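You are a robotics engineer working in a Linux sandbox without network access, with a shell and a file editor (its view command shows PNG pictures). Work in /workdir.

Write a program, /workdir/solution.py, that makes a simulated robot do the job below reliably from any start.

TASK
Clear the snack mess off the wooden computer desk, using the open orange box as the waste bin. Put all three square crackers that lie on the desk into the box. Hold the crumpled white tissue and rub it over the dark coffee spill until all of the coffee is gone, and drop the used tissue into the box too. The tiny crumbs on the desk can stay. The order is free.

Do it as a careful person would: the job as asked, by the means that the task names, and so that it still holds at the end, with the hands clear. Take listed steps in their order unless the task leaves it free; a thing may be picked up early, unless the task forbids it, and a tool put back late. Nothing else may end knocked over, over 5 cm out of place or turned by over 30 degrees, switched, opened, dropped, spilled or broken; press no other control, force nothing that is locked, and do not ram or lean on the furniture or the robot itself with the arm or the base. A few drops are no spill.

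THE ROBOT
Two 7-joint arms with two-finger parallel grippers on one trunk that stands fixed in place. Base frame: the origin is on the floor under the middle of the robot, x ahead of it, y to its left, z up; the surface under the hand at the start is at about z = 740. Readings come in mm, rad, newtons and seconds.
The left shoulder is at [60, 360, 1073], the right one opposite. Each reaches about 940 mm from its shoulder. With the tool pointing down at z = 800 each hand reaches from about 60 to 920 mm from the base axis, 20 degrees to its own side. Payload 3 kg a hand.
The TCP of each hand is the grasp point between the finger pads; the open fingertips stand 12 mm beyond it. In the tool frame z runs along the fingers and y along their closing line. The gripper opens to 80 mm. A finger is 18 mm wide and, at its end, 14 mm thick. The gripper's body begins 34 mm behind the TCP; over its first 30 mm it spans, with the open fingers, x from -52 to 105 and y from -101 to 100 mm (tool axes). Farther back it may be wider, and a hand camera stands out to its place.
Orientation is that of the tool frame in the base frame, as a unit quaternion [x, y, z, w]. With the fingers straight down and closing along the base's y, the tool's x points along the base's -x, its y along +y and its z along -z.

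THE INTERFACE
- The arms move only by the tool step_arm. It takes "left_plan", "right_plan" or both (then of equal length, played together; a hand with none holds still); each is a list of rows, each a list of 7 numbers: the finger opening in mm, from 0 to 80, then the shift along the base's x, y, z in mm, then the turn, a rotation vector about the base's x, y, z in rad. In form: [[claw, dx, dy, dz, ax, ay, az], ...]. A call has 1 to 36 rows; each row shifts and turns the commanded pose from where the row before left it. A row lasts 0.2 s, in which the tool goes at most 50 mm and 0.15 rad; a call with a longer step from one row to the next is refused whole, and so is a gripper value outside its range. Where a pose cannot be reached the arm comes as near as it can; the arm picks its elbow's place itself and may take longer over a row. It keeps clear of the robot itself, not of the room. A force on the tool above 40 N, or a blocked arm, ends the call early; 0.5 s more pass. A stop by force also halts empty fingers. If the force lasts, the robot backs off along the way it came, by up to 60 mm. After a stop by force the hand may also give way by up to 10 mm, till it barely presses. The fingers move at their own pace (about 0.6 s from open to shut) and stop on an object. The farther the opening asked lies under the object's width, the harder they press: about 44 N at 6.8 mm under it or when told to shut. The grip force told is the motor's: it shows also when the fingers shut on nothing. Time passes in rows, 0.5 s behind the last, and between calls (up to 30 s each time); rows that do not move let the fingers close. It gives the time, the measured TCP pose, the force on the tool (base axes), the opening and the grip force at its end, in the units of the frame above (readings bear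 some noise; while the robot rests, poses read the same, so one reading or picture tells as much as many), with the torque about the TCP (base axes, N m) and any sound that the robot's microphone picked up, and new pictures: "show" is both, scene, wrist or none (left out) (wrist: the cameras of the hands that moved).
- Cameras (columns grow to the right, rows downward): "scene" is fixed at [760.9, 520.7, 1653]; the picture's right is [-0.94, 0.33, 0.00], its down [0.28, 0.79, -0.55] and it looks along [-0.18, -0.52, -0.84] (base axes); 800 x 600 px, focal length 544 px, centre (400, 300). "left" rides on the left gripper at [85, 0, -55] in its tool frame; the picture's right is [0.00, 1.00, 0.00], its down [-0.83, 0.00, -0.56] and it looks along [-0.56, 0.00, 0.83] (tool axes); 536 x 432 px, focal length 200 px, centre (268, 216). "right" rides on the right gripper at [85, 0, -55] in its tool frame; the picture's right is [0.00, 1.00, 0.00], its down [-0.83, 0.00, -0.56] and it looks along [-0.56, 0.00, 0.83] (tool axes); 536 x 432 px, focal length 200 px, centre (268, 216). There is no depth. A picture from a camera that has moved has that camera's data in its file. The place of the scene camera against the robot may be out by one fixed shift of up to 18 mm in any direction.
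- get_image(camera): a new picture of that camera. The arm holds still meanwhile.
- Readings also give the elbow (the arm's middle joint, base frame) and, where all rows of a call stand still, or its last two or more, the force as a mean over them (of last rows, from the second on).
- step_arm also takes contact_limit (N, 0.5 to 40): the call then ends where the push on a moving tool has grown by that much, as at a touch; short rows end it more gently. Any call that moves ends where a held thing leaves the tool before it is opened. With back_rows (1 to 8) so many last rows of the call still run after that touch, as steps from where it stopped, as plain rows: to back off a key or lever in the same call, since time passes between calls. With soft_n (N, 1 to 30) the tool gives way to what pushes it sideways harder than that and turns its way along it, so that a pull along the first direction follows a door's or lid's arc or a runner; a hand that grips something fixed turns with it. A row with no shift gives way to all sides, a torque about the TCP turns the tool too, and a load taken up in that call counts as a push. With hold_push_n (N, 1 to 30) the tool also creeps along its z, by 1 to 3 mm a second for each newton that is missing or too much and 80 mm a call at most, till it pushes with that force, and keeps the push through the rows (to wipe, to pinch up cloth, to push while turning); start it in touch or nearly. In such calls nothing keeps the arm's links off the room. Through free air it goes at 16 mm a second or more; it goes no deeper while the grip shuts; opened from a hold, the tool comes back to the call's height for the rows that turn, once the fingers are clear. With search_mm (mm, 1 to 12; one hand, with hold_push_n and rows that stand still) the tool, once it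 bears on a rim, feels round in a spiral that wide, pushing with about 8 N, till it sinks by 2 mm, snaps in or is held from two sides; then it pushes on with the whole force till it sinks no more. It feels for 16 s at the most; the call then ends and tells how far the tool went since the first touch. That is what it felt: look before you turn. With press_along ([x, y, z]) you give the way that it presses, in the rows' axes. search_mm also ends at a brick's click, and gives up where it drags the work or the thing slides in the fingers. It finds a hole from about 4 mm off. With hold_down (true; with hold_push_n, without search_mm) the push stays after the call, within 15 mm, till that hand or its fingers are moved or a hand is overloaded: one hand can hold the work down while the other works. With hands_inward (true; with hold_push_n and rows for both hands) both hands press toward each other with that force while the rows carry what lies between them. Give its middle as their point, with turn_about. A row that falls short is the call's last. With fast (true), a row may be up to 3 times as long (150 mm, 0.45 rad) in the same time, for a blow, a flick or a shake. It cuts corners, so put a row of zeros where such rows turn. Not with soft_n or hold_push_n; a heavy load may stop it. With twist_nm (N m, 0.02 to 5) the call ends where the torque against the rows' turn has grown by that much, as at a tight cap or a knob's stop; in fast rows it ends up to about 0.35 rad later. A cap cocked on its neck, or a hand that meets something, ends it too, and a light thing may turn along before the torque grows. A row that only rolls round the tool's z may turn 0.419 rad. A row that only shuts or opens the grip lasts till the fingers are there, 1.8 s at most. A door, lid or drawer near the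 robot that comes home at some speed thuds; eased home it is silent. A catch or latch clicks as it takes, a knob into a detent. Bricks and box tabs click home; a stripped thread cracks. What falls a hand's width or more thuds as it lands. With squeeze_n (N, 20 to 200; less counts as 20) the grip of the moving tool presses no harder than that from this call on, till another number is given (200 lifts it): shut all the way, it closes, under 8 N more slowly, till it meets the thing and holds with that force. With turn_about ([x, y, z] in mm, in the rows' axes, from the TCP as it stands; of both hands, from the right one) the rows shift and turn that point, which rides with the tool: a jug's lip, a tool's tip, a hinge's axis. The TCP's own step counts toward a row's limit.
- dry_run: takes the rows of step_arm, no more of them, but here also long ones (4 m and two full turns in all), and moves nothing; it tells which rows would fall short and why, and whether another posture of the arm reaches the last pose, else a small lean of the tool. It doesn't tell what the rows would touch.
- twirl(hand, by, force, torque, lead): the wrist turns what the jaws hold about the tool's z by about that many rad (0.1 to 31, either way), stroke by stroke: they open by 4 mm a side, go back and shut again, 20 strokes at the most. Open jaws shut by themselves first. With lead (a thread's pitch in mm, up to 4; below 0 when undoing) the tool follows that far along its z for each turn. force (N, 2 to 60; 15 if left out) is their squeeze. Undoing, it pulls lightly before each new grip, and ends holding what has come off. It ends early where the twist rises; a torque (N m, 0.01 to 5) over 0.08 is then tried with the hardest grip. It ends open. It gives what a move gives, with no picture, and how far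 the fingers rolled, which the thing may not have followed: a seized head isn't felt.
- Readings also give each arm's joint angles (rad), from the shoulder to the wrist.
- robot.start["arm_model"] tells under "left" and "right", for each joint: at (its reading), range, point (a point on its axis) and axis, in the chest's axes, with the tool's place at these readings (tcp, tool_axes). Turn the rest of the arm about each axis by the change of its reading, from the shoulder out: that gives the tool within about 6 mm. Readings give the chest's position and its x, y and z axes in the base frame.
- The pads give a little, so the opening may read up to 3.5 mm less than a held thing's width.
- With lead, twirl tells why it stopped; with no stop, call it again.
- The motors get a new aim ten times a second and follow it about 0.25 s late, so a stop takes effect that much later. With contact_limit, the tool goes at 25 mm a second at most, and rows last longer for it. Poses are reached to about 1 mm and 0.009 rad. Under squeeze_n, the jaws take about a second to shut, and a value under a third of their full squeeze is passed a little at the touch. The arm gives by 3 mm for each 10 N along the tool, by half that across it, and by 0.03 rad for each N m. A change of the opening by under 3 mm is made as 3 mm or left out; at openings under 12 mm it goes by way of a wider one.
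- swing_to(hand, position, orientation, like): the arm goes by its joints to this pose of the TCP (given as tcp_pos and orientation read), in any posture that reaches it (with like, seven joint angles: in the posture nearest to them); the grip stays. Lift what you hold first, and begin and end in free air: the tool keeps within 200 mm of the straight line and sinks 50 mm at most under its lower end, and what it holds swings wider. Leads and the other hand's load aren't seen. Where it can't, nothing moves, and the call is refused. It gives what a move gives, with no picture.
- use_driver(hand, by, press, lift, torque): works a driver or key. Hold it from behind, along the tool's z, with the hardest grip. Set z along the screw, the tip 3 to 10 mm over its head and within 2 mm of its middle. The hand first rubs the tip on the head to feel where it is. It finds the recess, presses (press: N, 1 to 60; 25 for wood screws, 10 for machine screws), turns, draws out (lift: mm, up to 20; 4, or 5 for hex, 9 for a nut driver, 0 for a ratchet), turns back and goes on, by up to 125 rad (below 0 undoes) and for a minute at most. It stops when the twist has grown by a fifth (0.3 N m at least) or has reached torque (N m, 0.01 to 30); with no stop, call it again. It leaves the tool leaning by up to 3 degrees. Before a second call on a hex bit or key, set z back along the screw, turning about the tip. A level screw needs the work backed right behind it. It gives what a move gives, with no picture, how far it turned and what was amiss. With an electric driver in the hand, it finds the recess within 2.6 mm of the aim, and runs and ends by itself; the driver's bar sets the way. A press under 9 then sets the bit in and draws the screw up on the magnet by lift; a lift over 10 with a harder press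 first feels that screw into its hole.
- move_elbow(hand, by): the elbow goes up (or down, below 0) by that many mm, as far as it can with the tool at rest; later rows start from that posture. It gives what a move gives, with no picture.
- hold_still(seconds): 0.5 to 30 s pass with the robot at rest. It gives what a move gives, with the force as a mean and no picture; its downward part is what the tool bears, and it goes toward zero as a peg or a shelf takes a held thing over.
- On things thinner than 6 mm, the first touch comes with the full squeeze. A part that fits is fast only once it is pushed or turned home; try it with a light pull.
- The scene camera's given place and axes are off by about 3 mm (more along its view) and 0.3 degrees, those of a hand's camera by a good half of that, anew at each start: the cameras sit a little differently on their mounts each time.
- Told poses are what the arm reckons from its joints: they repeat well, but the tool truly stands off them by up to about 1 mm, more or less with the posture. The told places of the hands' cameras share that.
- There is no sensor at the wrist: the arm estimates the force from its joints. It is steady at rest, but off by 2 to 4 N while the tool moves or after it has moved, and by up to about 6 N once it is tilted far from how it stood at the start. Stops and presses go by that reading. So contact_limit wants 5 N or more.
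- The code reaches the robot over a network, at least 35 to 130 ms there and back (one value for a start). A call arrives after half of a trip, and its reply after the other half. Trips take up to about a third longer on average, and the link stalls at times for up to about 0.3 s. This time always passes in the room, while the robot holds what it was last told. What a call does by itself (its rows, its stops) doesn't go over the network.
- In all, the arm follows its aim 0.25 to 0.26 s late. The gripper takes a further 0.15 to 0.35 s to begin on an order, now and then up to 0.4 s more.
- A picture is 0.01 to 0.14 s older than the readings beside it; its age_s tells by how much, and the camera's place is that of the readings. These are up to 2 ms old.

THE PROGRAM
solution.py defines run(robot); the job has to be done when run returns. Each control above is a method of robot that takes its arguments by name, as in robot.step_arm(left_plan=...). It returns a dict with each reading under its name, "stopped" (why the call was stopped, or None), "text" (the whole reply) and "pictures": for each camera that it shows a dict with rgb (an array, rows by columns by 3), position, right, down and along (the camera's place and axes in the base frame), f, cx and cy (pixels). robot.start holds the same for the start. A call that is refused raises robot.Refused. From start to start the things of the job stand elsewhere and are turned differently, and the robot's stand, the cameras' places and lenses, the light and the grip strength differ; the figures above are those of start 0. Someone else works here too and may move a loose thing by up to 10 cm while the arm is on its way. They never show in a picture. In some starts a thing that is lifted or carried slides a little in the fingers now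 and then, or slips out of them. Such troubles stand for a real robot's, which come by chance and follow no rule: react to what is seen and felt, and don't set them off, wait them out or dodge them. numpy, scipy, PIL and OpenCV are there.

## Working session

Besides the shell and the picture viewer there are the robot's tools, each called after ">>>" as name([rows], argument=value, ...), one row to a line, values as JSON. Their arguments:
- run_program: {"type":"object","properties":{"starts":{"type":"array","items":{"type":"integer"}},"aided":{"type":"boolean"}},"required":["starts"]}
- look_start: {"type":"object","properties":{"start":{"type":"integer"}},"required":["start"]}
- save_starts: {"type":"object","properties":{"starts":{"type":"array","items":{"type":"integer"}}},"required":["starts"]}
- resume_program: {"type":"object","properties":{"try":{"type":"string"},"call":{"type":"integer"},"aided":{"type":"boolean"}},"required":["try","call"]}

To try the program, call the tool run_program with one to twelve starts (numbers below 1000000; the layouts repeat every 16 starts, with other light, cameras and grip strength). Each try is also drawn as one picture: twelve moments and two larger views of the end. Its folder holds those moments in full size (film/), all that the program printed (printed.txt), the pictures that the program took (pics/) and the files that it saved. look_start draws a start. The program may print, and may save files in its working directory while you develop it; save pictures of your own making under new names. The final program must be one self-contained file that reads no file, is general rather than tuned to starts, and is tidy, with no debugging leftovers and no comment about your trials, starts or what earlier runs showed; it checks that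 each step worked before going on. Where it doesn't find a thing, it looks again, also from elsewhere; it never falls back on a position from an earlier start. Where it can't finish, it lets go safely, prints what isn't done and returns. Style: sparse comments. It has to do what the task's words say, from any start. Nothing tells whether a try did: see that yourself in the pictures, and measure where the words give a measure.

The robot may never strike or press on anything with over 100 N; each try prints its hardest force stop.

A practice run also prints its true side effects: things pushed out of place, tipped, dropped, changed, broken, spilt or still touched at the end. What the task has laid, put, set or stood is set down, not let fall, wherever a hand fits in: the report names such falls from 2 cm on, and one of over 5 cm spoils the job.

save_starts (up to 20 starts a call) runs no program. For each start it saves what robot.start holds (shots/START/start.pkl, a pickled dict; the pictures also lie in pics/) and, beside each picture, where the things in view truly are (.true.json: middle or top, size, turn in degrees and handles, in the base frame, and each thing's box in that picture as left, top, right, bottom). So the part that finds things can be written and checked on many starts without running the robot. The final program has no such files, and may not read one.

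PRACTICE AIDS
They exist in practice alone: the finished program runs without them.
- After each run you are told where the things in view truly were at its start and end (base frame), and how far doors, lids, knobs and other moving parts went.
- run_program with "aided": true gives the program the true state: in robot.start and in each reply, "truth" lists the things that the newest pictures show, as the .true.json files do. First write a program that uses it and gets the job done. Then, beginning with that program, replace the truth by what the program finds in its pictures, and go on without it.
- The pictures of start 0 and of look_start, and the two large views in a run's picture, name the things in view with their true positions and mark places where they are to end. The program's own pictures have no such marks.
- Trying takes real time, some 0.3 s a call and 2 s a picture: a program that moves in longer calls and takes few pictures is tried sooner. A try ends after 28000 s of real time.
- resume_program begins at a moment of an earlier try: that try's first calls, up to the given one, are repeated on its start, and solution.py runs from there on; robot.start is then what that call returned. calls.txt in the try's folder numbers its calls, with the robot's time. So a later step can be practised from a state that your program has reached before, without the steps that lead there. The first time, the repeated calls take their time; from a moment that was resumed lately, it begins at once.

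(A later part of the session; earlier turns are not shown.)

View /tmp/m_scene0.png

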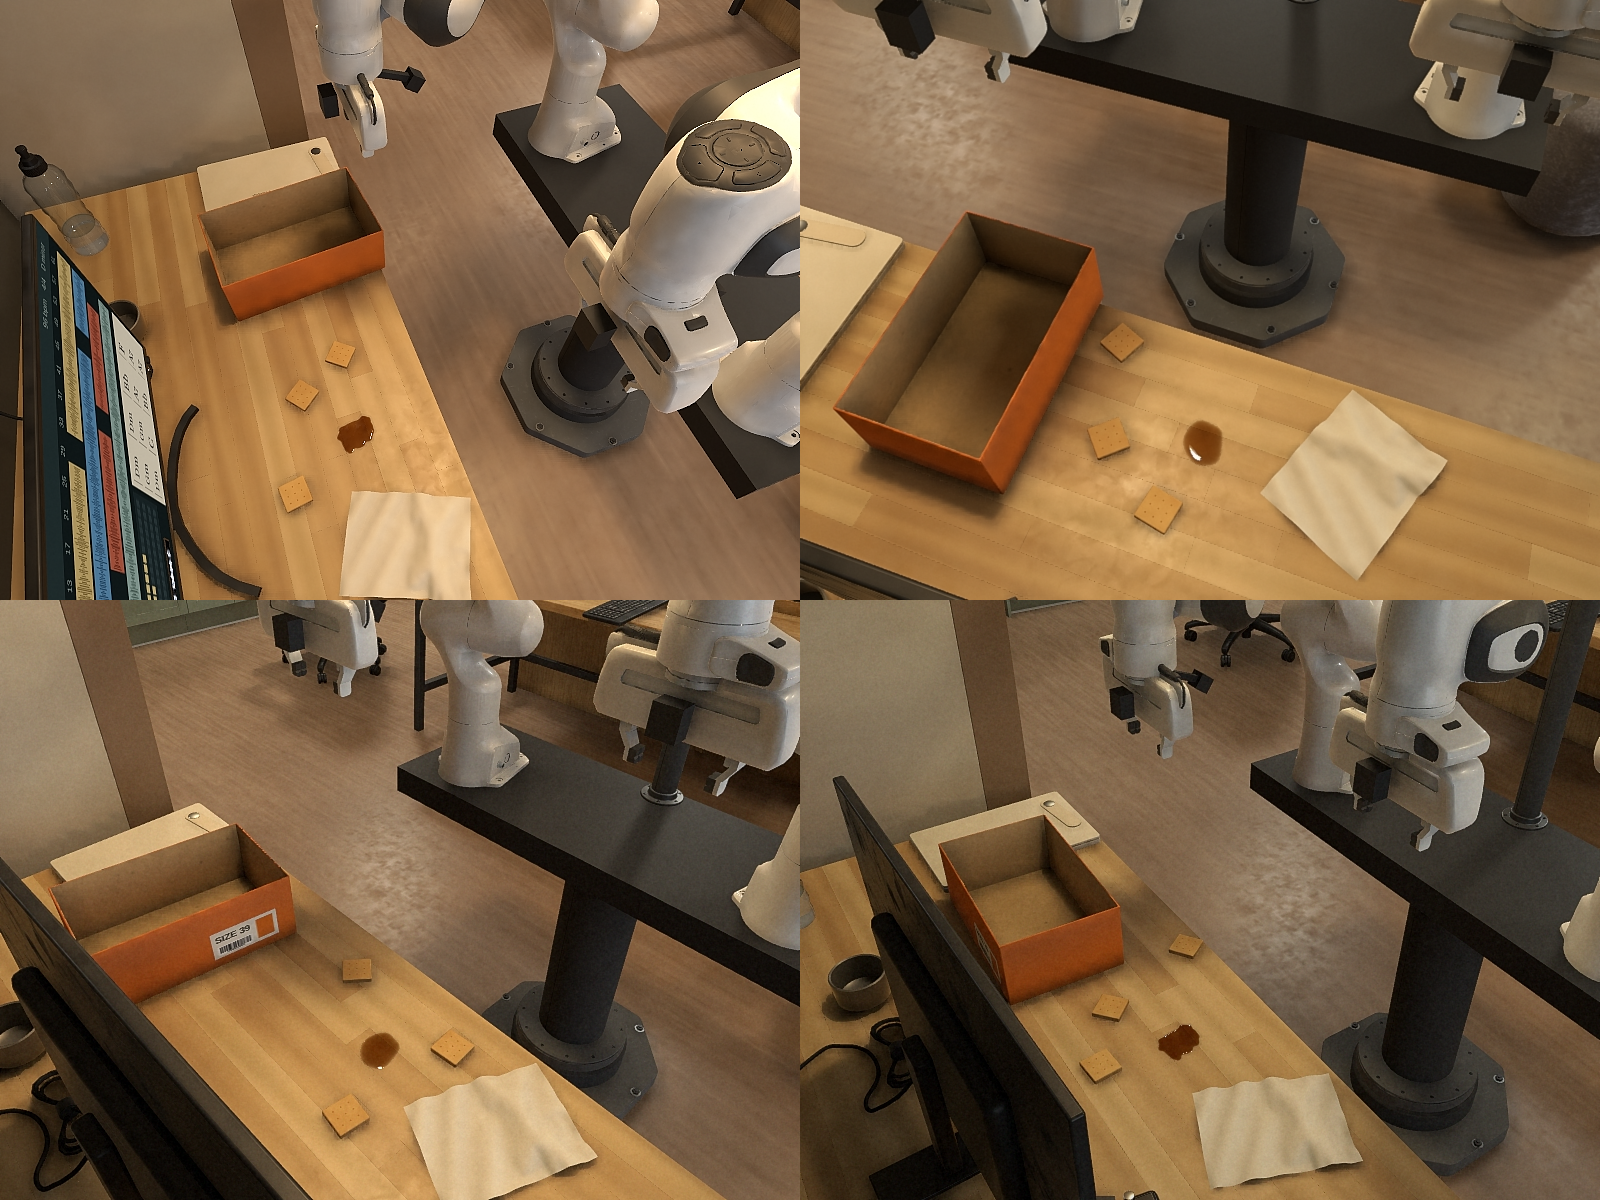

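View /tmp/m_scene1.png

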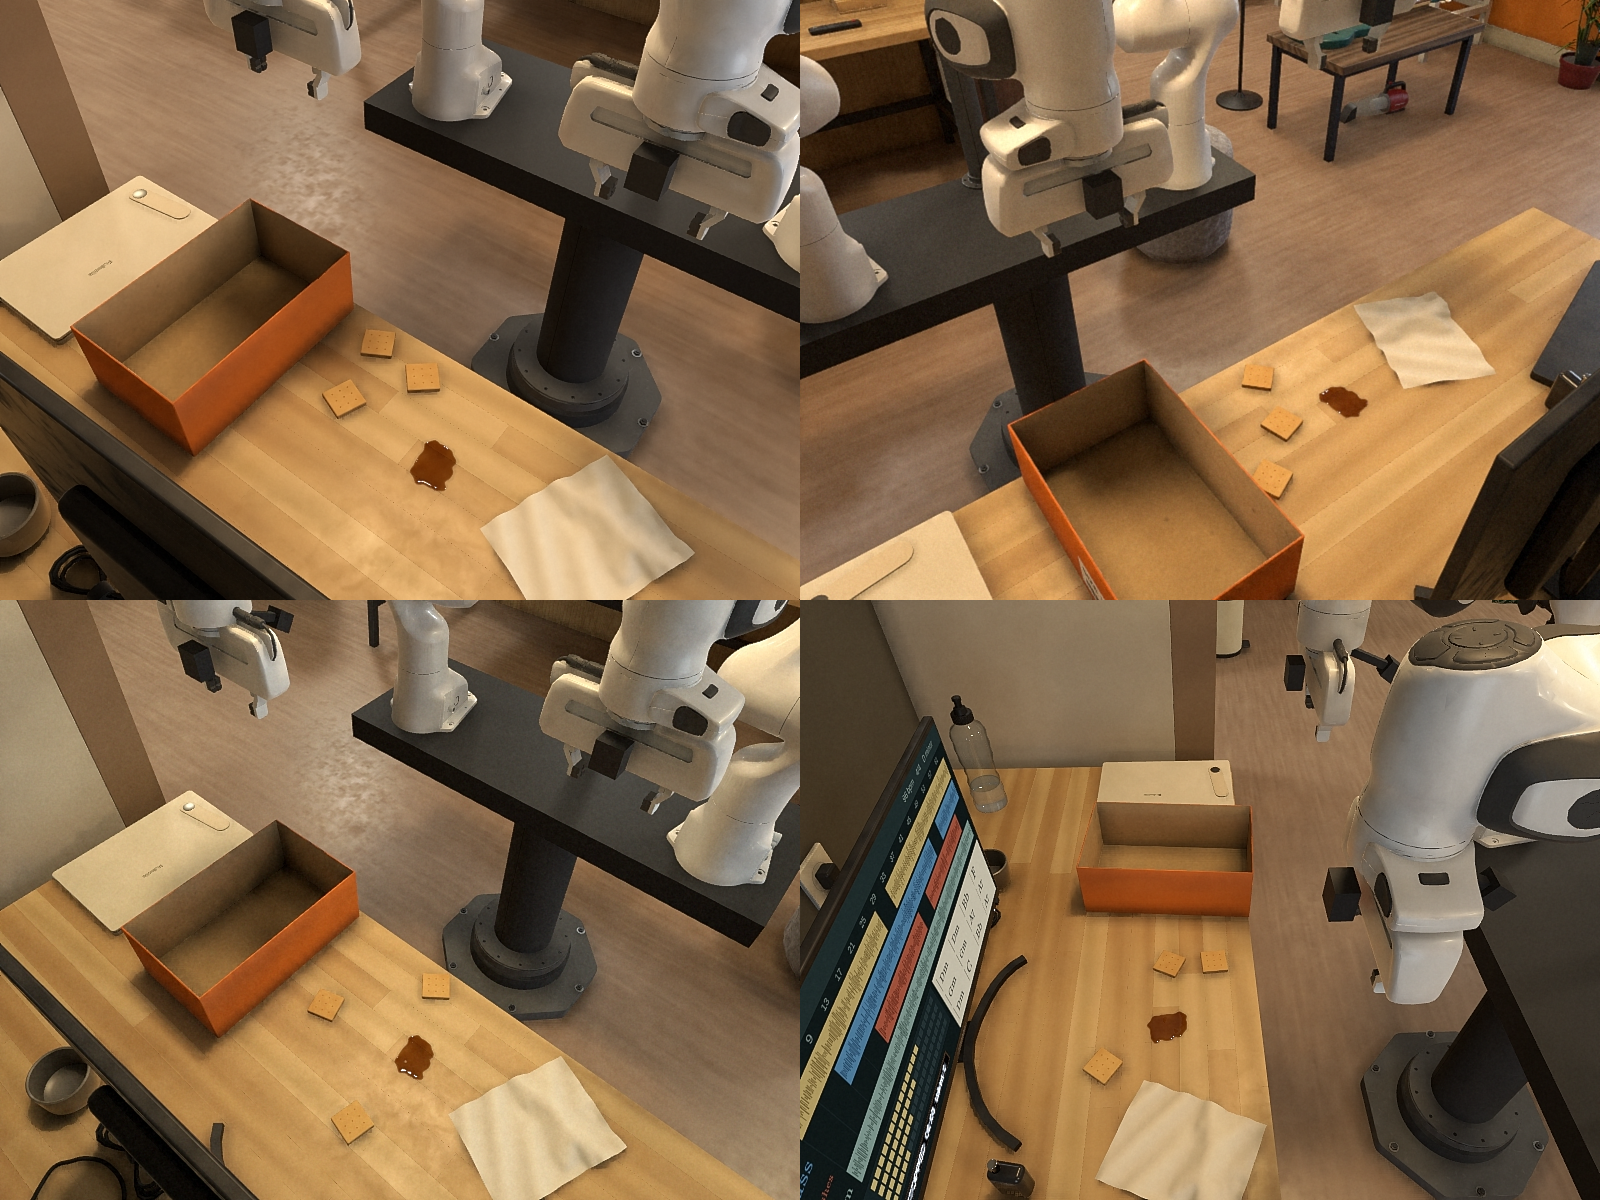

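View /tmp/m_scene2.png

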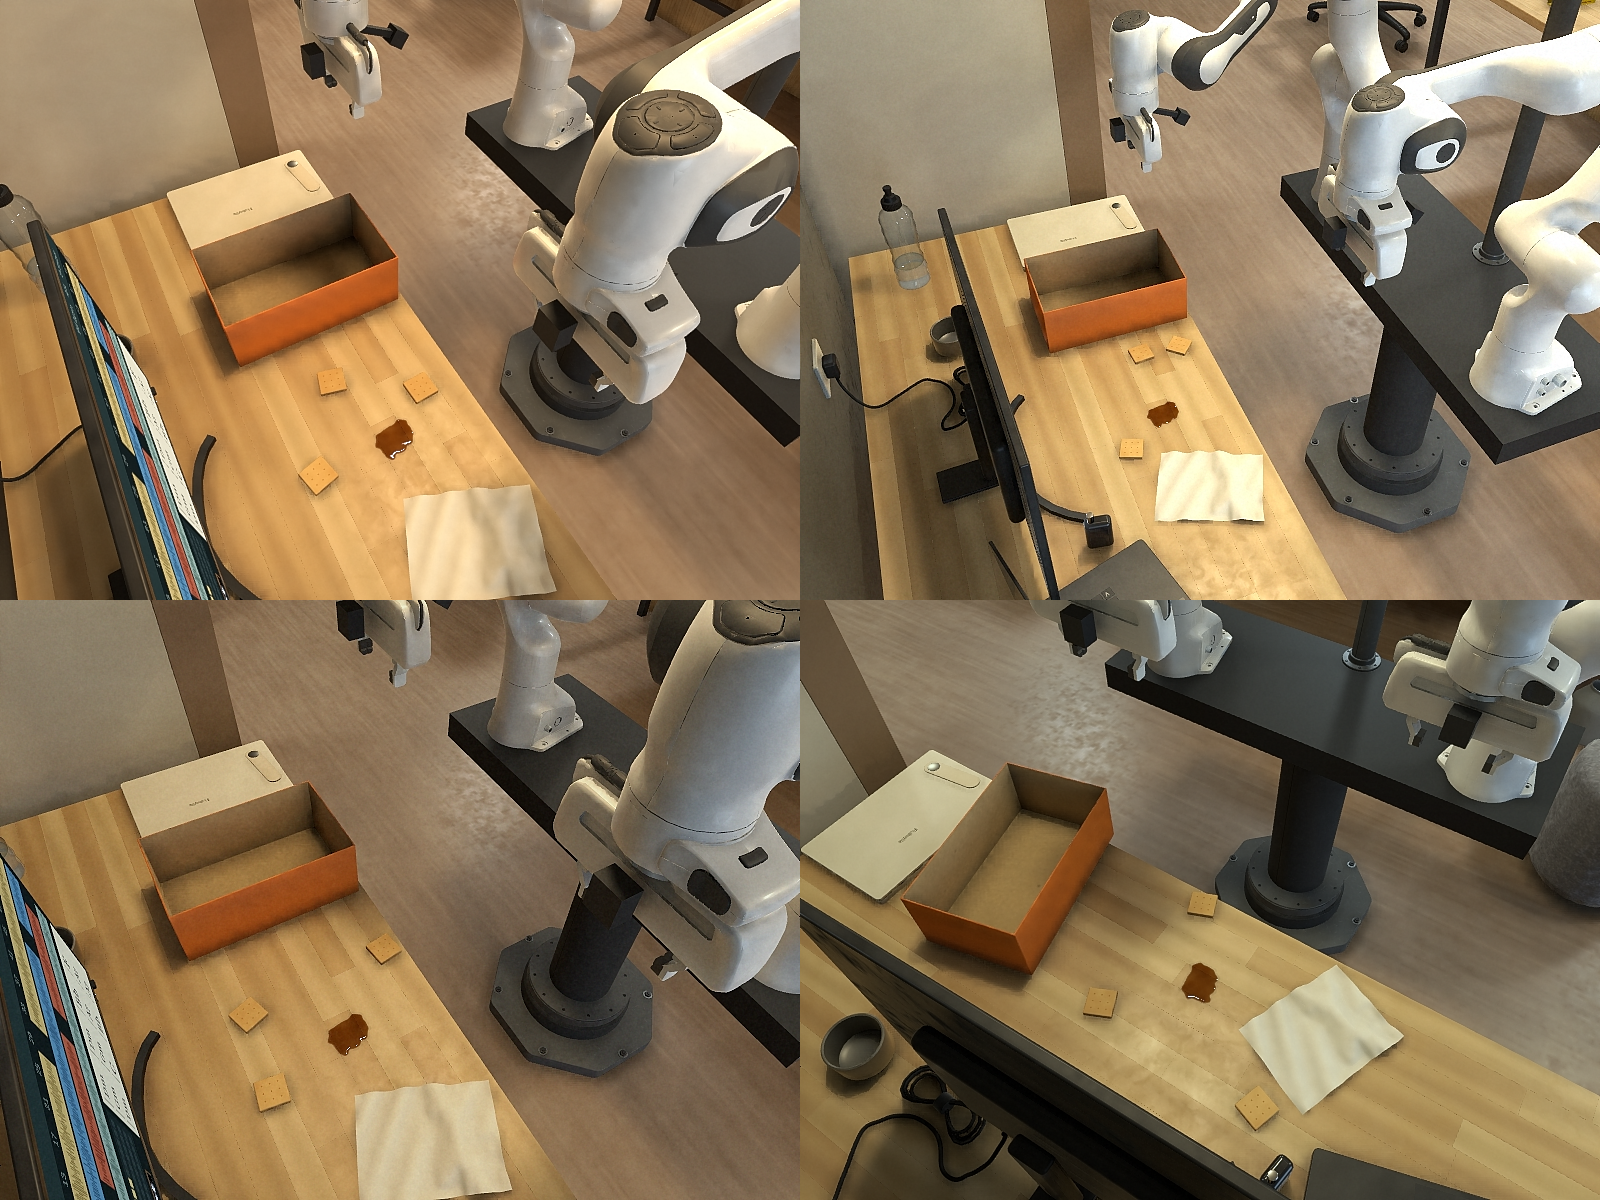

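View /tmp/m_scene3.png

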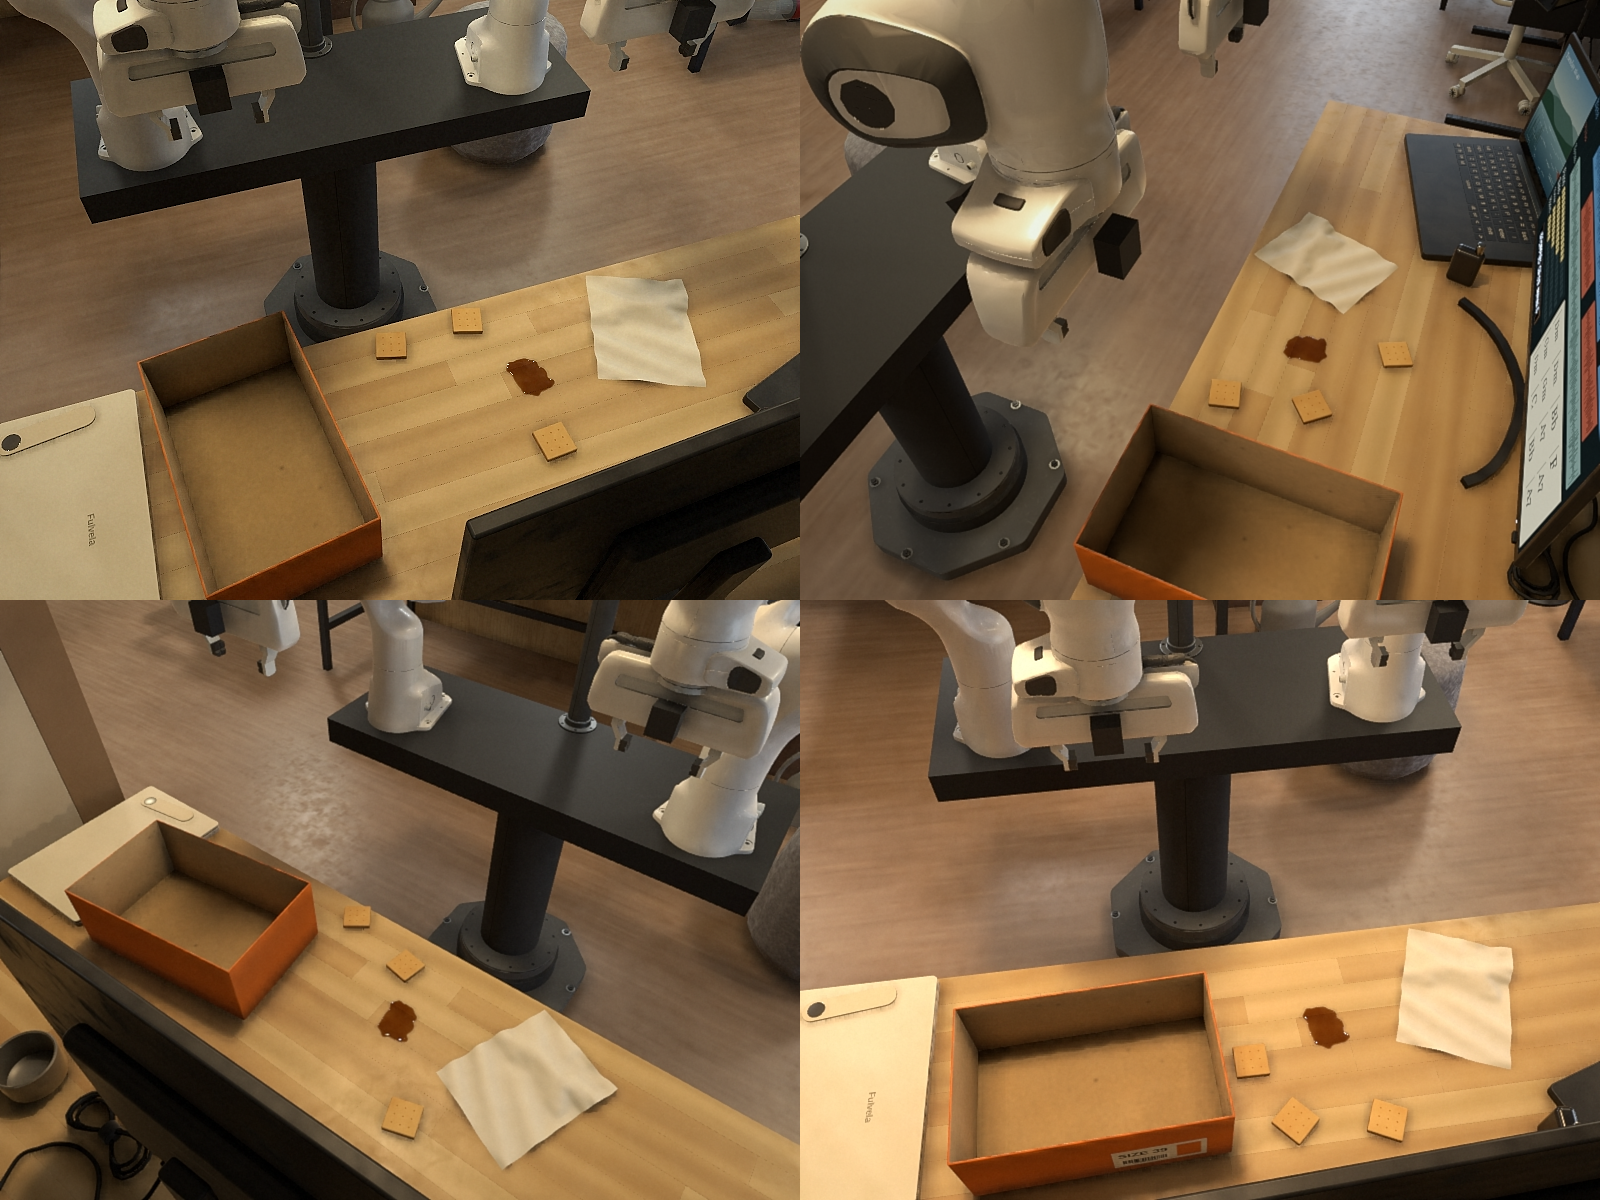

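View /tmp/m_left0.png

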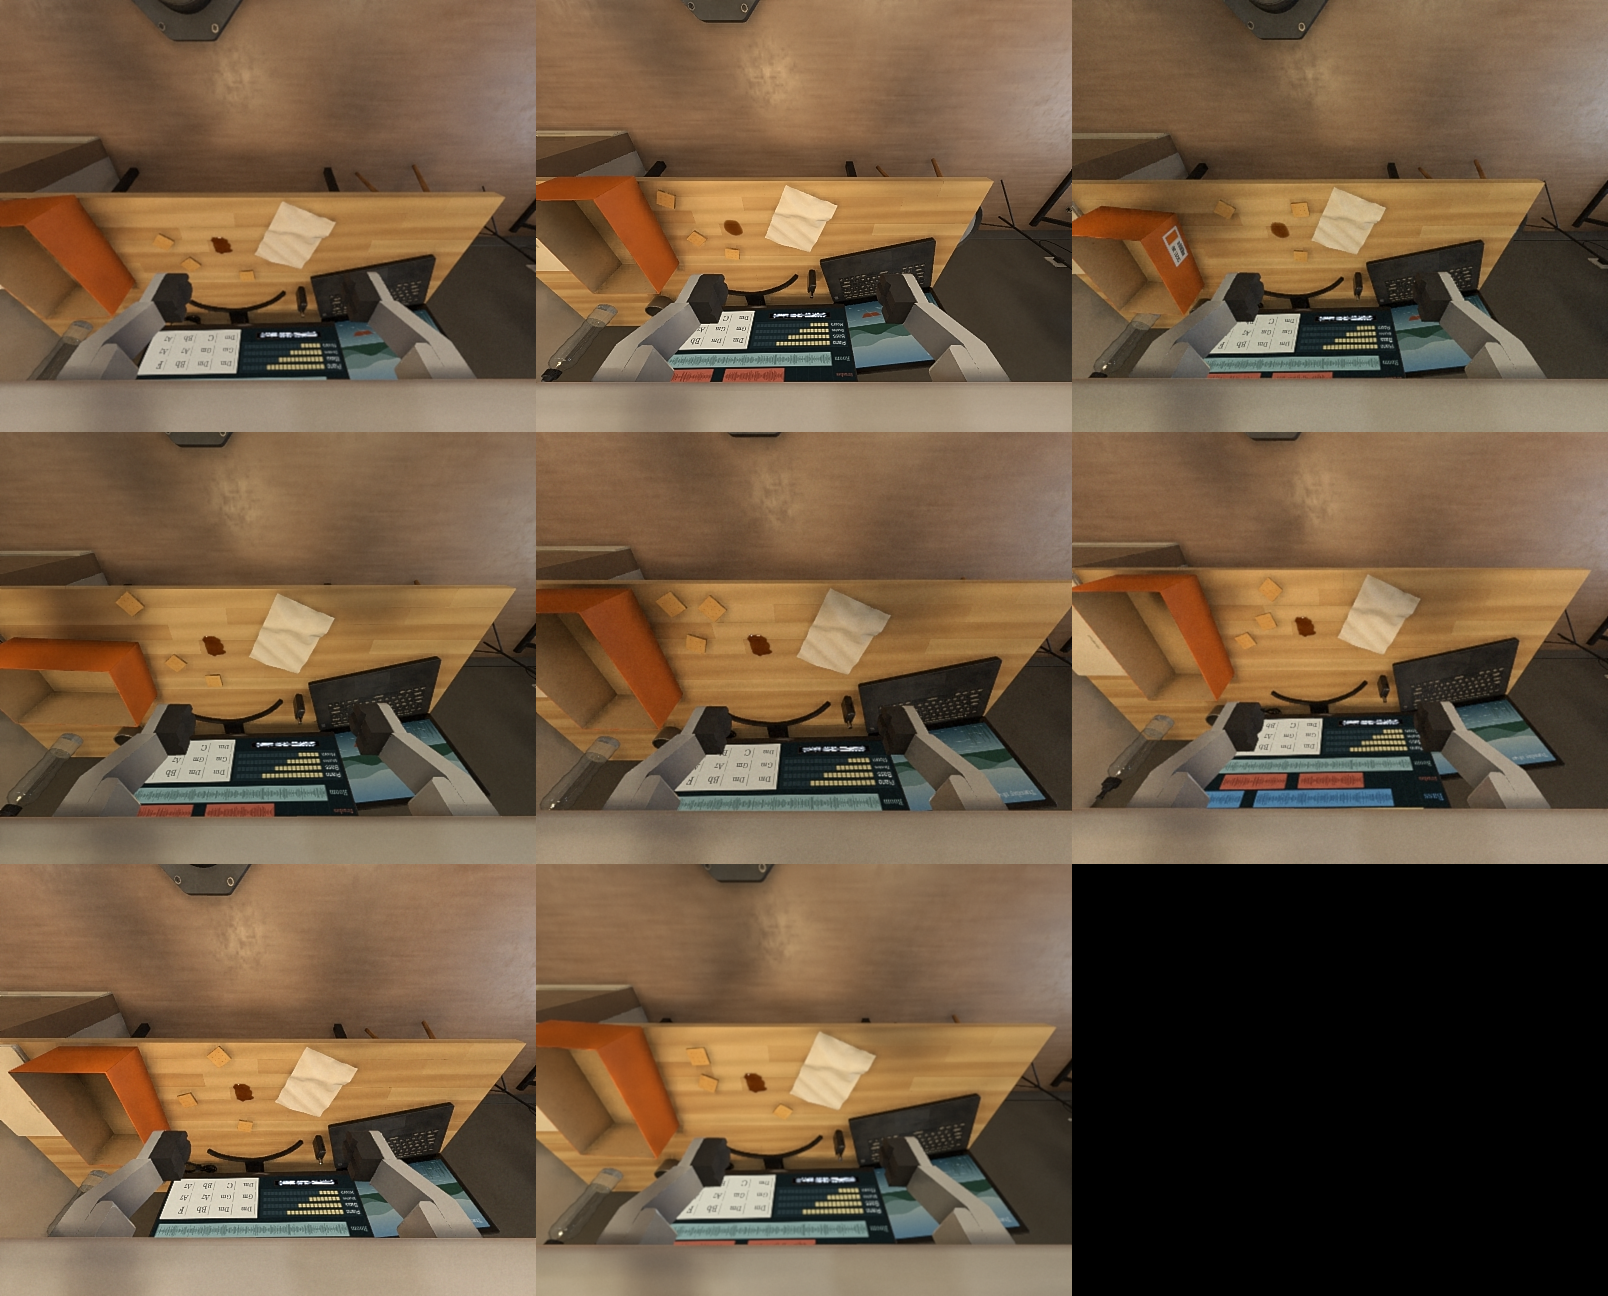

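```bash
cd /workdir; python3 -c "
import pickle,json
for k in range(16):
    s=pickle.load(open(f'shots/{k}/start.pkl','rb'))
    T={}
    for c in ('scene','left','right'):
        for t in json.load(open(f'shots/{k}/pics/000_{c}.true.json'))['things']:
            T[(t['name'],tuple(t['centre']))]=t
    p=s['pictures']
    print(k,'L',s['left_tcp_pos'],'R',s['right_tcp_pos'],'cam',p['scene']['position'],p['scene']['f'],p['left']['f'],p['right']['f'])
    for (n,c),t in sorted(T.items()):
        if 'lid' in n: continue
        print('    ',n,[int(v) for v in c],t.get('size') if n not in('cracker','white laptop') else '',t.get('yaw'),t.get('top_z',''))
"
```

```text
0 L [449.4, 315.3, 1095.0] R [601.7, -169.0, 1067.6] cam [ 760.9  520.7 1653. ] 544.3 200.3 200.3
     cracker [724, 36, 744]  141.0 
     cracker [810, 91, 744]  -141.0 
     cracker [861, 253, 744]  98.0 
     crumpled tissue [716, 382, 745] None None 756.0
     shoe box [744, -210, 798] [311.0, 191.0, 116.0] 5.0 
     white laptop [750, -440, 745]  180.0 
1 L [516.6, 345.3, 1147.9] R [671.3, -154.6, 1175.3] cam [1118.8  257.9 1638.2] 739.9 200.3 200.3
     cracker [690, -15, 744]  -113.0 
     cracker [825, 25, 744]  -47.0 
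     cracker [888, 119, 744]  80.0 
     crumpled tissue [766, 332, 745] None None 756.0
     shoe box [782, -165, 798] [311.0, 191.0, 116.0] 1.0 
2 L [465.1, 265.2, 1141.3] R [597.3, -172.6, 1152.9] cam [1100.6  521.1 1474. ] 657.1 200.3 200.3
     cracker [664, -44, 744]  141.0 
     cracker [664, 159, 744]  -175.0 
     cracker [837, 140, 744]  -7.0 
     crumpled tissue [716, 282, 745] None None 756.0
     shoe box [818, -298, 798] [311.0, 191.0, 116.0] 173.0 
3 L [535.1, 282.2, 1121.3] R [612.2, -147.9, 1068.3] cam [1164.8  840.8 1626.7] 824.2 200.3 200.3
     cracker [623, -31, 744]  -56.0 
     cracker [793, 28, 744]  131.0 
     cracker [858, 122, 744]  -86.0 
     crumpled tissue [716, 332, 745] None None 756.0
     shoe box [814, -212, 798] [311.0, 191.0, 116.0] 87.0 
4 L [558.6, 198.1, 1090.3] R [606.7, -226.9, 1100.8] cam [1118.3  328.2 1534. ] 719.0 200.3 200.3
     cracker [633, -83, 744]  119.0 
     cracker [643, 1, 744]  131.0 
     cracker [733, -61, 744]  69.0 
     crumpled tissue [716, 282, 745] None None 756.0
     shoe box [755, -250, 798] [311.0, 191.0, 116.0] 0.0 
5 L [560.9, 285.1, 1173.4] R [583.6, -100.6, 1068.2] cam [1136.5 -343.9 1482.3] 667.0 200.3 200.3
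     cracker [635, 115, 744]  -46.0 
     cracker [722, 87, 744]  -164.0 
     cracker [783, 16, 744]  -156.0 
     crumpled tissue [716, 382, 745] None None 756.0
     shoe box [755, -150, 798] [311.0, 191.0, 116.0] 0.0 
6 L [476.5, 257.3, 1126.7] R [647.1, -207.8, 1134.6] cam [1054.3  430.3 1579.8] 604.9 200.3 200.3
     cracker [627, 138, 744]  128.0 
     cracker [765, 29, 744]  -73.0 
     cracker [870, 186, 744]  77.0 
     crumpled tissue [716, 382, 745] None None 756.0
     shoe box [755, -150, 798] [311.0, 191.0, 116.0] 0.0 
7 L [525.8, 266.6, 1114.2] R [506.6, -151.4, 1117.9] cam [ 699.8  605.2 1537.4] 559.4 200.3 200.3
     cracker [660, 16, 744]  4.0 
     cracker [738, 18, 744]  64.0 
     cracker [837, 206, 744]  -126.0 
     crumpled tissue [716, 332, 745] None None 756.0
     shoe box [736, -196, 798] [311.0, 191.0, 116.0] -4.0 
8 L [589.5, 319.8, 1070.6] R [613.9, -203.3, 1092.8] cam [ 920.5  528.1 1592.3] 573.8 200.3 200.3
     cracker [660, 131, 744]  93.0 
     cracker [785, 49, 744]  -104.0 
     cracker [870, 187, 744]  104.0 
     crumpled tissue [716, 382, 745] None None 756.0
     shoe box [755, -150, 798] [311.0, 191.0, 116.0] 0.0 
     white laptop [750, -440, 745]  180.0 
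9 L [463.1, 345.9, 1171.0] R [649.0, -194.6, 1093.1] cam [1055.8 1199.5 1989.4] 824.2 200.3 200.3
     cracker [648, 25, 744]  138.0 
     cracker [731, 19, 744]  -175.0 
     cracker [825, 252, 744]  -22.0 
     crumpled tissue [716, 382, 745] None None 756.0
     shoe box [755, -150, 798] [311.0, 191.0, 116.0] 0.0 
     white laptop [750, -440, 745]  180.0 
10 L [546.1, 360.2, 1142.1] R [525.5, -140.9, 1144.1] cam [ 874.2  531.9 1568.5] 602.9 200.3 200.3
     cracker [622, 31, 744]  -171.0 
     cracker [860, 38, 744]  109.0 
     cracker [874, 169, 744]  -98.0 
     crumpled tissue [716, 332, 745] None None 756.0
     shoe box [755, -200, 798] [311.0, 191.0, 116.0] 0.0 
11 L [452.0, 326.6, 1082.0] R [583.5, -104.9, 1129.2] cam [1125.2  397.5 1617.2] 635.7 200.3 200.3
     cracker [616, 64, 744]  111.0 
     cracker [851, 32, 744]  -66.0 
     cracker [861, 308, 744]  -19.0 
     crumpled tissue [716, 332, 745] None None 756.0
     shoe box [740, -216, 798] [311.0, 191.0, 116.0] 13.0 
12 L [583.3, 262.4, 1122.4] R [536.7, -245.2, 1115.2] cam [1190.6 -258.7 1592.6] 713.6 200.3 200.3
     cracker [624, 40, 744]  163.0 
     cracker [631, -81, 744]  -16.0 
     cracker [845, 75, 744]  93.0 
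     crumpled tissue [716, 282, 745] None None 756.0
     shoe box [772, -297, 798] [311.0, 191.0, 116.0] 7.0 
13 L [549.8, 258.1, 1130.0] R [589.1, -179.7, 1134.9] cam [ 842.5 -506.2 1568.2] 676.3 200.3 200.3
     cracker [656, 13, 744]  15.0 
     cracker [777, 39, 744]  41.0 
     cracker [867, 175, 744]  -65.0 
     crumpled tissue [716, 332, 745] None None 756.0
     shoe box [755, -200, 798] [311.0, 191.0, 116.0] 0.0 
14 L [419.7, 302.6, 1084.3] R [603.3, -222.4, 1132.4] cam [1137.1  422.6 1509.7] 615.4 200.3 200.3
     cracker [620, -33, 744]  -144.0 
     cracker [655, 91, 744]  169.0 
     cracker [854, 230, 744]  -162.0 
     crumpled tissue [716, 332, 745] None None 756.0
     shoe box [795, -207, 798] [311.0, 191.0, 116.0] -83.0 
15 L [483.3, 209.1, 1141.9] R [525.4, -157.7, 1068.0] cam [1173.3 -134.9 1640.5] 729.8 200.3 200.3
     cracker [778, -21, 744]  179.0 
     cracker [865, 20, 744]  41.0 
     cracker [880, 134, 744]  63.0 
     crumpled tissue [716, 282, 745] None None 756.0
     shoe box [801, -223, 798] [311.0, 191.0, 116.0] 92.0 
```

```bash
cd /workdir; mkdir -p dev; cat > dev/u.py <<'E'
import pickle,json,numpy as np,cv2
def start(k): return pickle.load(open(f'/workdir/shots/{k}/start.pkl','rb'))
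def truth(k):
    T={}
    for c in ('scene','left','right'):
        for t in json.load(open(f'/workdir/shots/{k}/pics/000_{c}.true.json'))['things']:
            T[(t['name'],tuple(t['centre']))]=t
    return list(T.values())
def ray(p,u,v):
    d=np.array(p['along'])+np.array(p['right'])*(u-p['cx'])/p['f']+np.array(p['down'])*(v-p['cy'])/p['f']
    return np.array(p['position']),d/np.linalg.norm(d)
def onz(p,u,v,z):
    o,d=ray(p,u,v); return o+d*(z-o[2])/d[2]
def tri(*rs):
    A=np.zeros((3,3));b=np.zeros(3)
    for o,d in rs:
        M=np.eye(3)-np.outer(d,d);A+=M;b+=M@o
    return np.linalg.solve(A,b)
def loadpic(path):
    p=json.load(open(path.replace('.png','.json')))
    p={k:np.array(v) if isinstance(v,list) else v for k,v in p.items()}
    p['rgb']=cv2.imread(path)[:,:,::-1].copy(); return p
E
python3 -c "
import sys;sys.path.insert(0,'dev')
from u import *
for k in range(16):
    o=[]
    for t in truth(k):
        if t['name']=='cracker':
            c=np.array(t['centre'][:2]);L=c-[60,360];R=c-[60,-360]
            off=lambda v:(t['yaw']-np.degrees(np.arctan2(v[1],v[0]))+45)%90-45
            o.append('L%d(%+d) R%d(%+d)'%(np.hypot(*L),off(L),np.hypot(*R),off(R)))
    print(k,' | '.join(o))
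S={k:start(k)['pictures']['scene'] for k in range(16)}
# monitor top corner (-y end); same stand in 0,5,6,8,9
print(tri(ray(S[0],30,213),ray(S[8],37,221),ray(S[9],140,208)))
print('foot',onz(S[0],195,406,750),onz(S[0],258,595,750),onz(S[0],175,500,750))
print('edge',onz(S[0],385,275,740),onz(S[0],517,595,740))
print('charger',onz(S[9],300,545,740),'laptop',onz(S[9],343,541,750))
im=np.hstack([cv2.resize(S[7]['rgb'][200:440,490:730],None,fx=3,fy=3,interpolation=cv2.INTER_CUBIC),cv2.resize(S[9]['rgb'][0:200,250:450],None,fx=3.6,fy=3.6,interpolation=cv2.INTER_CUBIC)])
cv2.imwrite('/tmp/a.png',im[:,:,::-1])
"
```

```text
0 L738(-12) R773(+20) | L796(-31) R875(+7) | L808(+15) R1008(-29)
1 L733(+7) R718(+38) | L835(-23) R856(+16) | L862(+6) R956(-40)
2 L726(-5) R681(+23) | L807(+8) R923(-39) | L636(+23) R796(-35)
3 L685(-21) R652(+3) | L804(-24) R829(+13) | L832(+20) R932(-27)
4 L724(-23) R636(+3) | L684(-17) R685(+9) | L793(+11) R736(-44)
5 L716(+38) R798(-18) | L625(-22) R745(+4) | L800(-40) R814(-3)
6 L828(+0) R976(+43) | L778(+42) R805(-11) | L608(-30) R754(-3)
7 L691(+33) R708(-28) | L759(+0) R776(+34) | L792(-24) R961(+17)
8 L642(+23) R775(-36) | L788(+9) R832(-43) | L828(+26) R977(-20)
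9 L676(-12) R702(+14) | L752(+31) R770(-24) | L772(-13) R979(+29)
10 L862(+40) R893(-7) | L651(+39) R684(-25) | L836(+5) R970(-41)
11 L629(-40) R699(-16) | L856(-43) R882(-2) | L802(-15) R1042(+31)
12 L835(+22) R897(-25) | L721(+21) R635(-42) | L648(+12) R691(+37)
13 L689(-44) R703(-17) | L785(-24) R820(+11) | L827(+37) R968(-8)
14 L652(+13) R746(+41) | L684(-18) R648(+5) | L804(+27) R989(-18)
15 L873(-26) R890(+15) | L812(+26) R794(-26) | L850(-11) R957(+31)
[1057.7701491   -98.72994487 1120.1604644 ]
foot [979.53691103  51.77782966 750.        ] [931.74884277 379.35680212 750.        ] [1031.08392106  202.73521017  750.        ]
edge [ 572.00652683 -115.24296083  740.        ] [571.6971038  504.02335262 740.        ]
charger [941.5060348  429.94514098 740.        ] laptop [872.3780098  454.94798834 750.        ]
```

View /tmp/a.png

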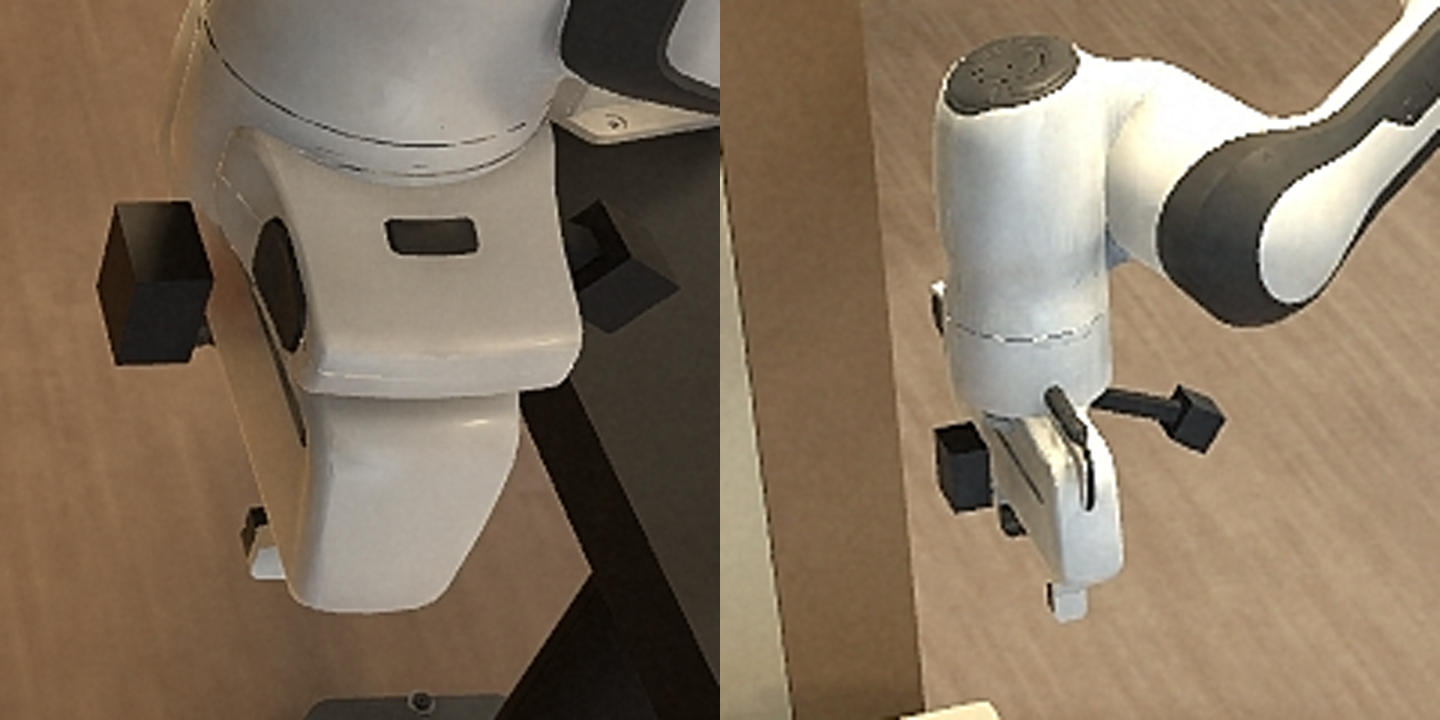

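```bash
cd /workdir; cat > dev/base.py <<'E'
import numpy as np, cv2
from scipy.spatial.transform import Rotation as Rot
R0=np.diag([-1.,1.,-1.])
def orient(yaw,lean=(0,0)):
    # lean: horizontal direction in which the fingers point, length = angle
    return Rot.from_rotvec([lean[1],-lean[0],0]).as_matrix()@Rot.from_rotvec([0,0,yaw]).as_matrix()@R0
class Hand:
    def __init__(s,robot,name):
        s.r=robot;s.n=name;s.yaw=0.;s.lean=np.zeros(2);s.claw=80.;s.take(robot.start)
    def take(s,o):
        s.o=o;n=s.n
        s.pos=np.array(o[n+'_tcp_pos']);s.R=Rot.from_quat(o[n+'_orientation']).as_matrix()
        s.f=np.array(o[n+'_contact_force']);s.open=o[n+'_opening']
    def log(s,t=''):
        o=s.o;print(t,s.n,'t',o['clock'],s.pos,'f',s.f,'open',s.open,o[s.n+'_grip_force'],'stop',o['stopped'],'q',o[s.n+'_joint angles'])
    def rows(s,rows,**k):
        o=s.r.step_arm(**{s.n+'_plan':[[float(v) for v in r] for r in rows]},**k);s.take(o);return o
    def go(s,pos=None,yaw=None,lean=None,claw=None,step=40,**k):
        pos=s.pos if pos is None else np.array(pos,float);yaw=s.yaw if yaw is None else yaw
        lean=s.lean if lean is None else np.array(lean,float)
        if claw is not None:s.claw=claw
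        n=int(max(np.linalg.norm(pos-s.pos)/step,(abs(yaw-s.yaw)+np.linalg.norm(lean-s.lean))/.13))+1
        rows=[];Rp=s.R
        for i in range(1,n+1):
            t=i/n;R=orient(s.yaw+t*(yaw-s.yaw),s.lean+t*(lean-s.lean))
            rows.append([s.claw,*((pos-s.pos)/n),*Rot.from_matrix(R@Rp.T).as_rotvec()]);Rp=R
        for i in range(0,n,36):o=s.rows(rows[i:i+36],**k)
        s.yaw=yaw;s.lean=lean
        return o
    def pic(s): return s.r.get_image(camera=s.n)['pictures'][s.n]
def thing(o,name): return [t for t in o['truth'] if t['name']==name]
E
cat > dev/e1.py <<'E'
def run(robot):
    L=Hand(robot,'left');R=Hand(robot,'right')
    print(type(robot.start['truth']))
    R.go([450,-300,1100]);R.log()
    L.go([740,150,930],lean=(-.2,0),show='wrist');L.log()
    L.go([740,130,950],yaw=-np.pi,lean=(.4,-.1),show='both');L.log()
    L.go([840,240,800],yaw=-np.pi,lean=(.4,-.1),show='both');L.log()
    L.go([740,130,950],yaw=-np.pi,lean=(.4,-.1));L.log()
    L.go([450,400,1000],yaw=0,lean=(0,0));L.log()
    R.go([700,-200,1000],show='wrist');R.log()
    R.go([744,-190,950],yaw=np.pi/2,show='both');R.log()
    R.go([724,36,950],yaw=0);R.log()
    R.go([724,36,810],show='wrist');R.log()
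    R.go([600,-50,1000]);R.log()
    # left camera looks at the right hand from the side
    L.go([600,200,1000],yaw=-np.pi/2,lean=(0,0));L.log()
    R.go([600,-50,850]);R.log()
    L.go([600,190,920],yaw=-np.pi/2,lean=(0,-.55),show='both');L.log()
    L.go([600,230,920]);R.go(yaw=np.pi/2);L.pic();L.log();R.log()
    print(L.o['text'])
E
cat dev/base.py dev/e1.py > solution.py
```

```text
(no output)
```

>>> run_program(starts=[0], aided=true)

```text
start 0: the program ran to its end; ended at 46 s after 17 calls; force stops 0; side effects: none; picture: runs/002_start0/film.png
truly, at the start (base frame, mm): cracker middle [724.0, 36.0, 744.0], turned 141.0 degrees; shoe box middle [744.0, -210.0, 798.0], turned 5.0 degrees; cracker middle [810.0, 91.0, 744.0], turned -141.0 degrees; cracker middle [861.0, 253.0, 744.0], turned 98.0 degrees; crumpled tissue middle [716.0, 382.0, 745.0], its own corners [[599.0, 351.0, 742.0], [775.0, 278.0, 741.0], [835.0, 414.0, 740.0], [656.0, 486.0, 747.0]], 98% lying open; white laptop lid middle [745.0, -440.0, 754.0], turned to -0.0 degrees (shut 0.0, open 110.0); white laptop middle [750.0, -440.0, 745.0], turned 180.0 degrees
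truly, at the end (base frame, mm): cracker middle [724.0, 36.0, 744.0], turned 141.0 degrees; shoe box middle [744.0, -210.0, 798.0], turned 5.0 degrees; cracker middle [810.0, 91.0, 744.0], turned -141.0 degrees; cracker middle [861.0, 253.0, 744.0], turned 98.0 degrees; crumpled tissue middle [716.0, 382.0, 745.0], its own corners [[599.0, 351.0, 742.0], [775.0, 278.0, 741.0], [835.0, 414.0, 740.0], [656.0, 486.0, 747.0]], 98% lying open; white laptop lid middle [745.0, -440.0, 754.0], turned to -0.0 degrees (shut 0.0, open 110.0); monitor power key middle [1042.0, -33.0, 806.0], slid to -0.0 (shut 0.0, open 2.0)
truly, parts that move: white laptop lid turns from 0 (shut) to 110 (open) degrees: -0 at the start, -0 to -0 on the way, -0 at the end; monitor power key slides from 0 (shut) to 2 (open) mm: -0 at the start, -0 to -0 on the way, -0 at the end
2.368]
 left t 14.0 [839.2 239.5 800.9] f [-2.8 -0.2 -0.8] open 80.0 0.1 stop None q [-0.239, 1.056, 0.476, 1.393, -0.728, 0.433, -2.595]
 left t 15.9 [740.6 130.6 949.6] f [-2.8  0.3 -1.3] open 80.0 0.0 stop None q [-0.218, 0.585, 0.586, 1.813, -0.686, 0.483, -2.361]
 left t 22.4 [ 450.   399.9 1000.2] f [ 0.   1.  -0.3] open 80.0 0.0 stop None q [-0.604, -0.429, 0.508, 2.66, 0.267, 0.88, -0.304]
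 right t 24.5 [ 699.1 -199.6 1000.2] f [-1.4  0.6  0.8] open 80.0 0.1 stop None q [0.216, 0.401, 0.033, 1.702, -0.014, 1.044, 0.255]
 right t 27.7 [ 745.3 -190.5  949.9] f [-1.2  0.1 -1.6] open 80.0 0.0 stop None q [0.031, 0.621, 0.265, 1.511, -0.171, 1.033, -1.234]
 right t 30.9 [724.2  35.5 949.4] f [ 0.5 -1.7 -2. ] open 80.0 0.1 stop None q [0.517, 0.883, 0.037, 1.035, -0.037, 1.227, 0.552]
 right t 32.2 [724.5  35.7 811.6] f [ 0.3  1.5 -0.7] open 80.0 0.1 stop None q [0.515, 1.063, 0.035, 1.075, -0.037, 1.0, 0.548]
 right t 34.9 [600.6 -48.7 998.4] f [ 0.2  0.7 -1.4] open 80.0 0.0 stop None q [0.473, 0.297, 0.052, 1.864, -0.01, 0.984, 0.534]
 left t 38.1 [ 598.8  199.5 1000.4] f [-1.4  0.4  0.2] open 80.0 0.1 stop None q [-0.332, 0.152, 0.637, 2.103, -0.119, 0.922, -1.203]
 right t 40.2 [598.3 -50.3 850.8] f [-1.6  0.8 -1.9] open 80.0 0.1 stop None q [0.476, 0.52, 0.047, 1.95, -0.037, 0.67, 0.543]
 left t 41.9 [600.  189.8 920.3] f [-3.   1.2  0.1] open 80.0 0.1 stop None q [-0.621, 0.367, 0.846, 2.229, 0.487, 0.609, -1.784]
 left t 42.9 [599.4 229.5 919.7] f [-1.5 -0.5 -0.1] open 80.0 0.0 stop None q [-0.688, 0.347, 0.831, 2.234, 0.487, 0.672, -1.85]
 right t 46.0 [597.8 -50.1 850.7] f [ 0.6 -0.6 -0.7] open 80.0 0.1 stop None q [0.197, 0.552, 0.339, 1.939, -0.271, 0.698, -0.871]
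clock: 42.9
left_tcp_pos: [599.4, 229.5, 919.7]
left_orientation: [0.68, 0.68, -0.194, 0.191]
left_contact_force: [-1.5, -0.5, -0.1]
left_torque: [-0.1, -0.12, -0.07]
left_opening: 80.0
left_grip_force: 0.0
left_joint angles: [-0.688, 0.347, 0.831, 2.234, 0.487, 0.672, -1.85]
left_elbow: [221.8, 413.9, 1351.1]
right_tcp_pos: [598.2, -50.4, 850.8]
right_orientation: [-0.002, 1.0, 0.001, 0.001]
right_contact_force: [1.1, -1.5, 0.6]
right_torque: [0.17, 0.13, 0.09]
right_opening: 80.0
right_grip_force: 0.1
right_joint angles: [0.476, 0.52, 0.047, 1.948, -0.037, 0.67, 0.543]
right_elbow: [260.8, -252.0, 1306.1]
left joints allow a turn about the tool's z of: [2.793, -4.014]
chest position: [-0.2, -0.2, 1073.0]
chest axes: [[1.0, 0.0, 0.0001], [0.0, 1.0, 0.0001], [-0.0001, -0.0001, 1.0]]
```

```bash
cd /workdir; ls runs/002_start0 runs/002_start0/pics; cat runs/002_start0/calls.txt | head -5 | cut -c1-200; cat > dev/mont.py <<'E'
import sys,cv2,numpy as np
def mont(ims,cols,out='/tmp/a.png',size=None):
    size=size or ims[0].shape[1::-1]
    ims=[cv2.resize(i,size,interpolation=cv2.INTER_AREA if size[0]<i.shape[1] else cv2.INTER_CUBIC) for i in ims]
    while len(ims)%cols: ims.append(np.zeros_like(ims[0]))
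    cv2.imwrite(out,np.vstack([np.hstack(ims[i:i+cols]) for i in range(0,len(ims),cols)]))
if __name__=='__main__':
    mont([cv2.imread(f) for f in sys.argv[3:]],int(sys.argv[1]),size=(int(sys.argv[2]),int(int(sys.argv[2])*.8)))
E
python3 dev/mont.py 3 536 $(ls runs/002_start0/pics/*png | grep -v scene | grep -v /000)
```

```text
runs/002_start0:
calls.txt
film
film.png
pics
printed.txt
solution.py

runs/002_start0/pics:
000_left.json
000_left.png
000_right.json
000_right.png
000_scene.json
000_scene.png
002_left.json
002_left.png
004_left.json
004_left.png
004_scene.json
004_scene.png
005_left.json
005_left.png
005_scene.json
005_scene.png
009_right.json
009_right.png
010_right.json
010_right.png
010_scene.json
010_scene.png
012_right.json
012_right.png
018_left.json
018_left.png
018_scene.json
018_scene.png
021_left.json
021_left.png
1 1.8 s step_arm
2 5.1 s step_arm
3 12.2 s step_arm
4 14.0 s step_arm
5 15.9 s step_arm
```

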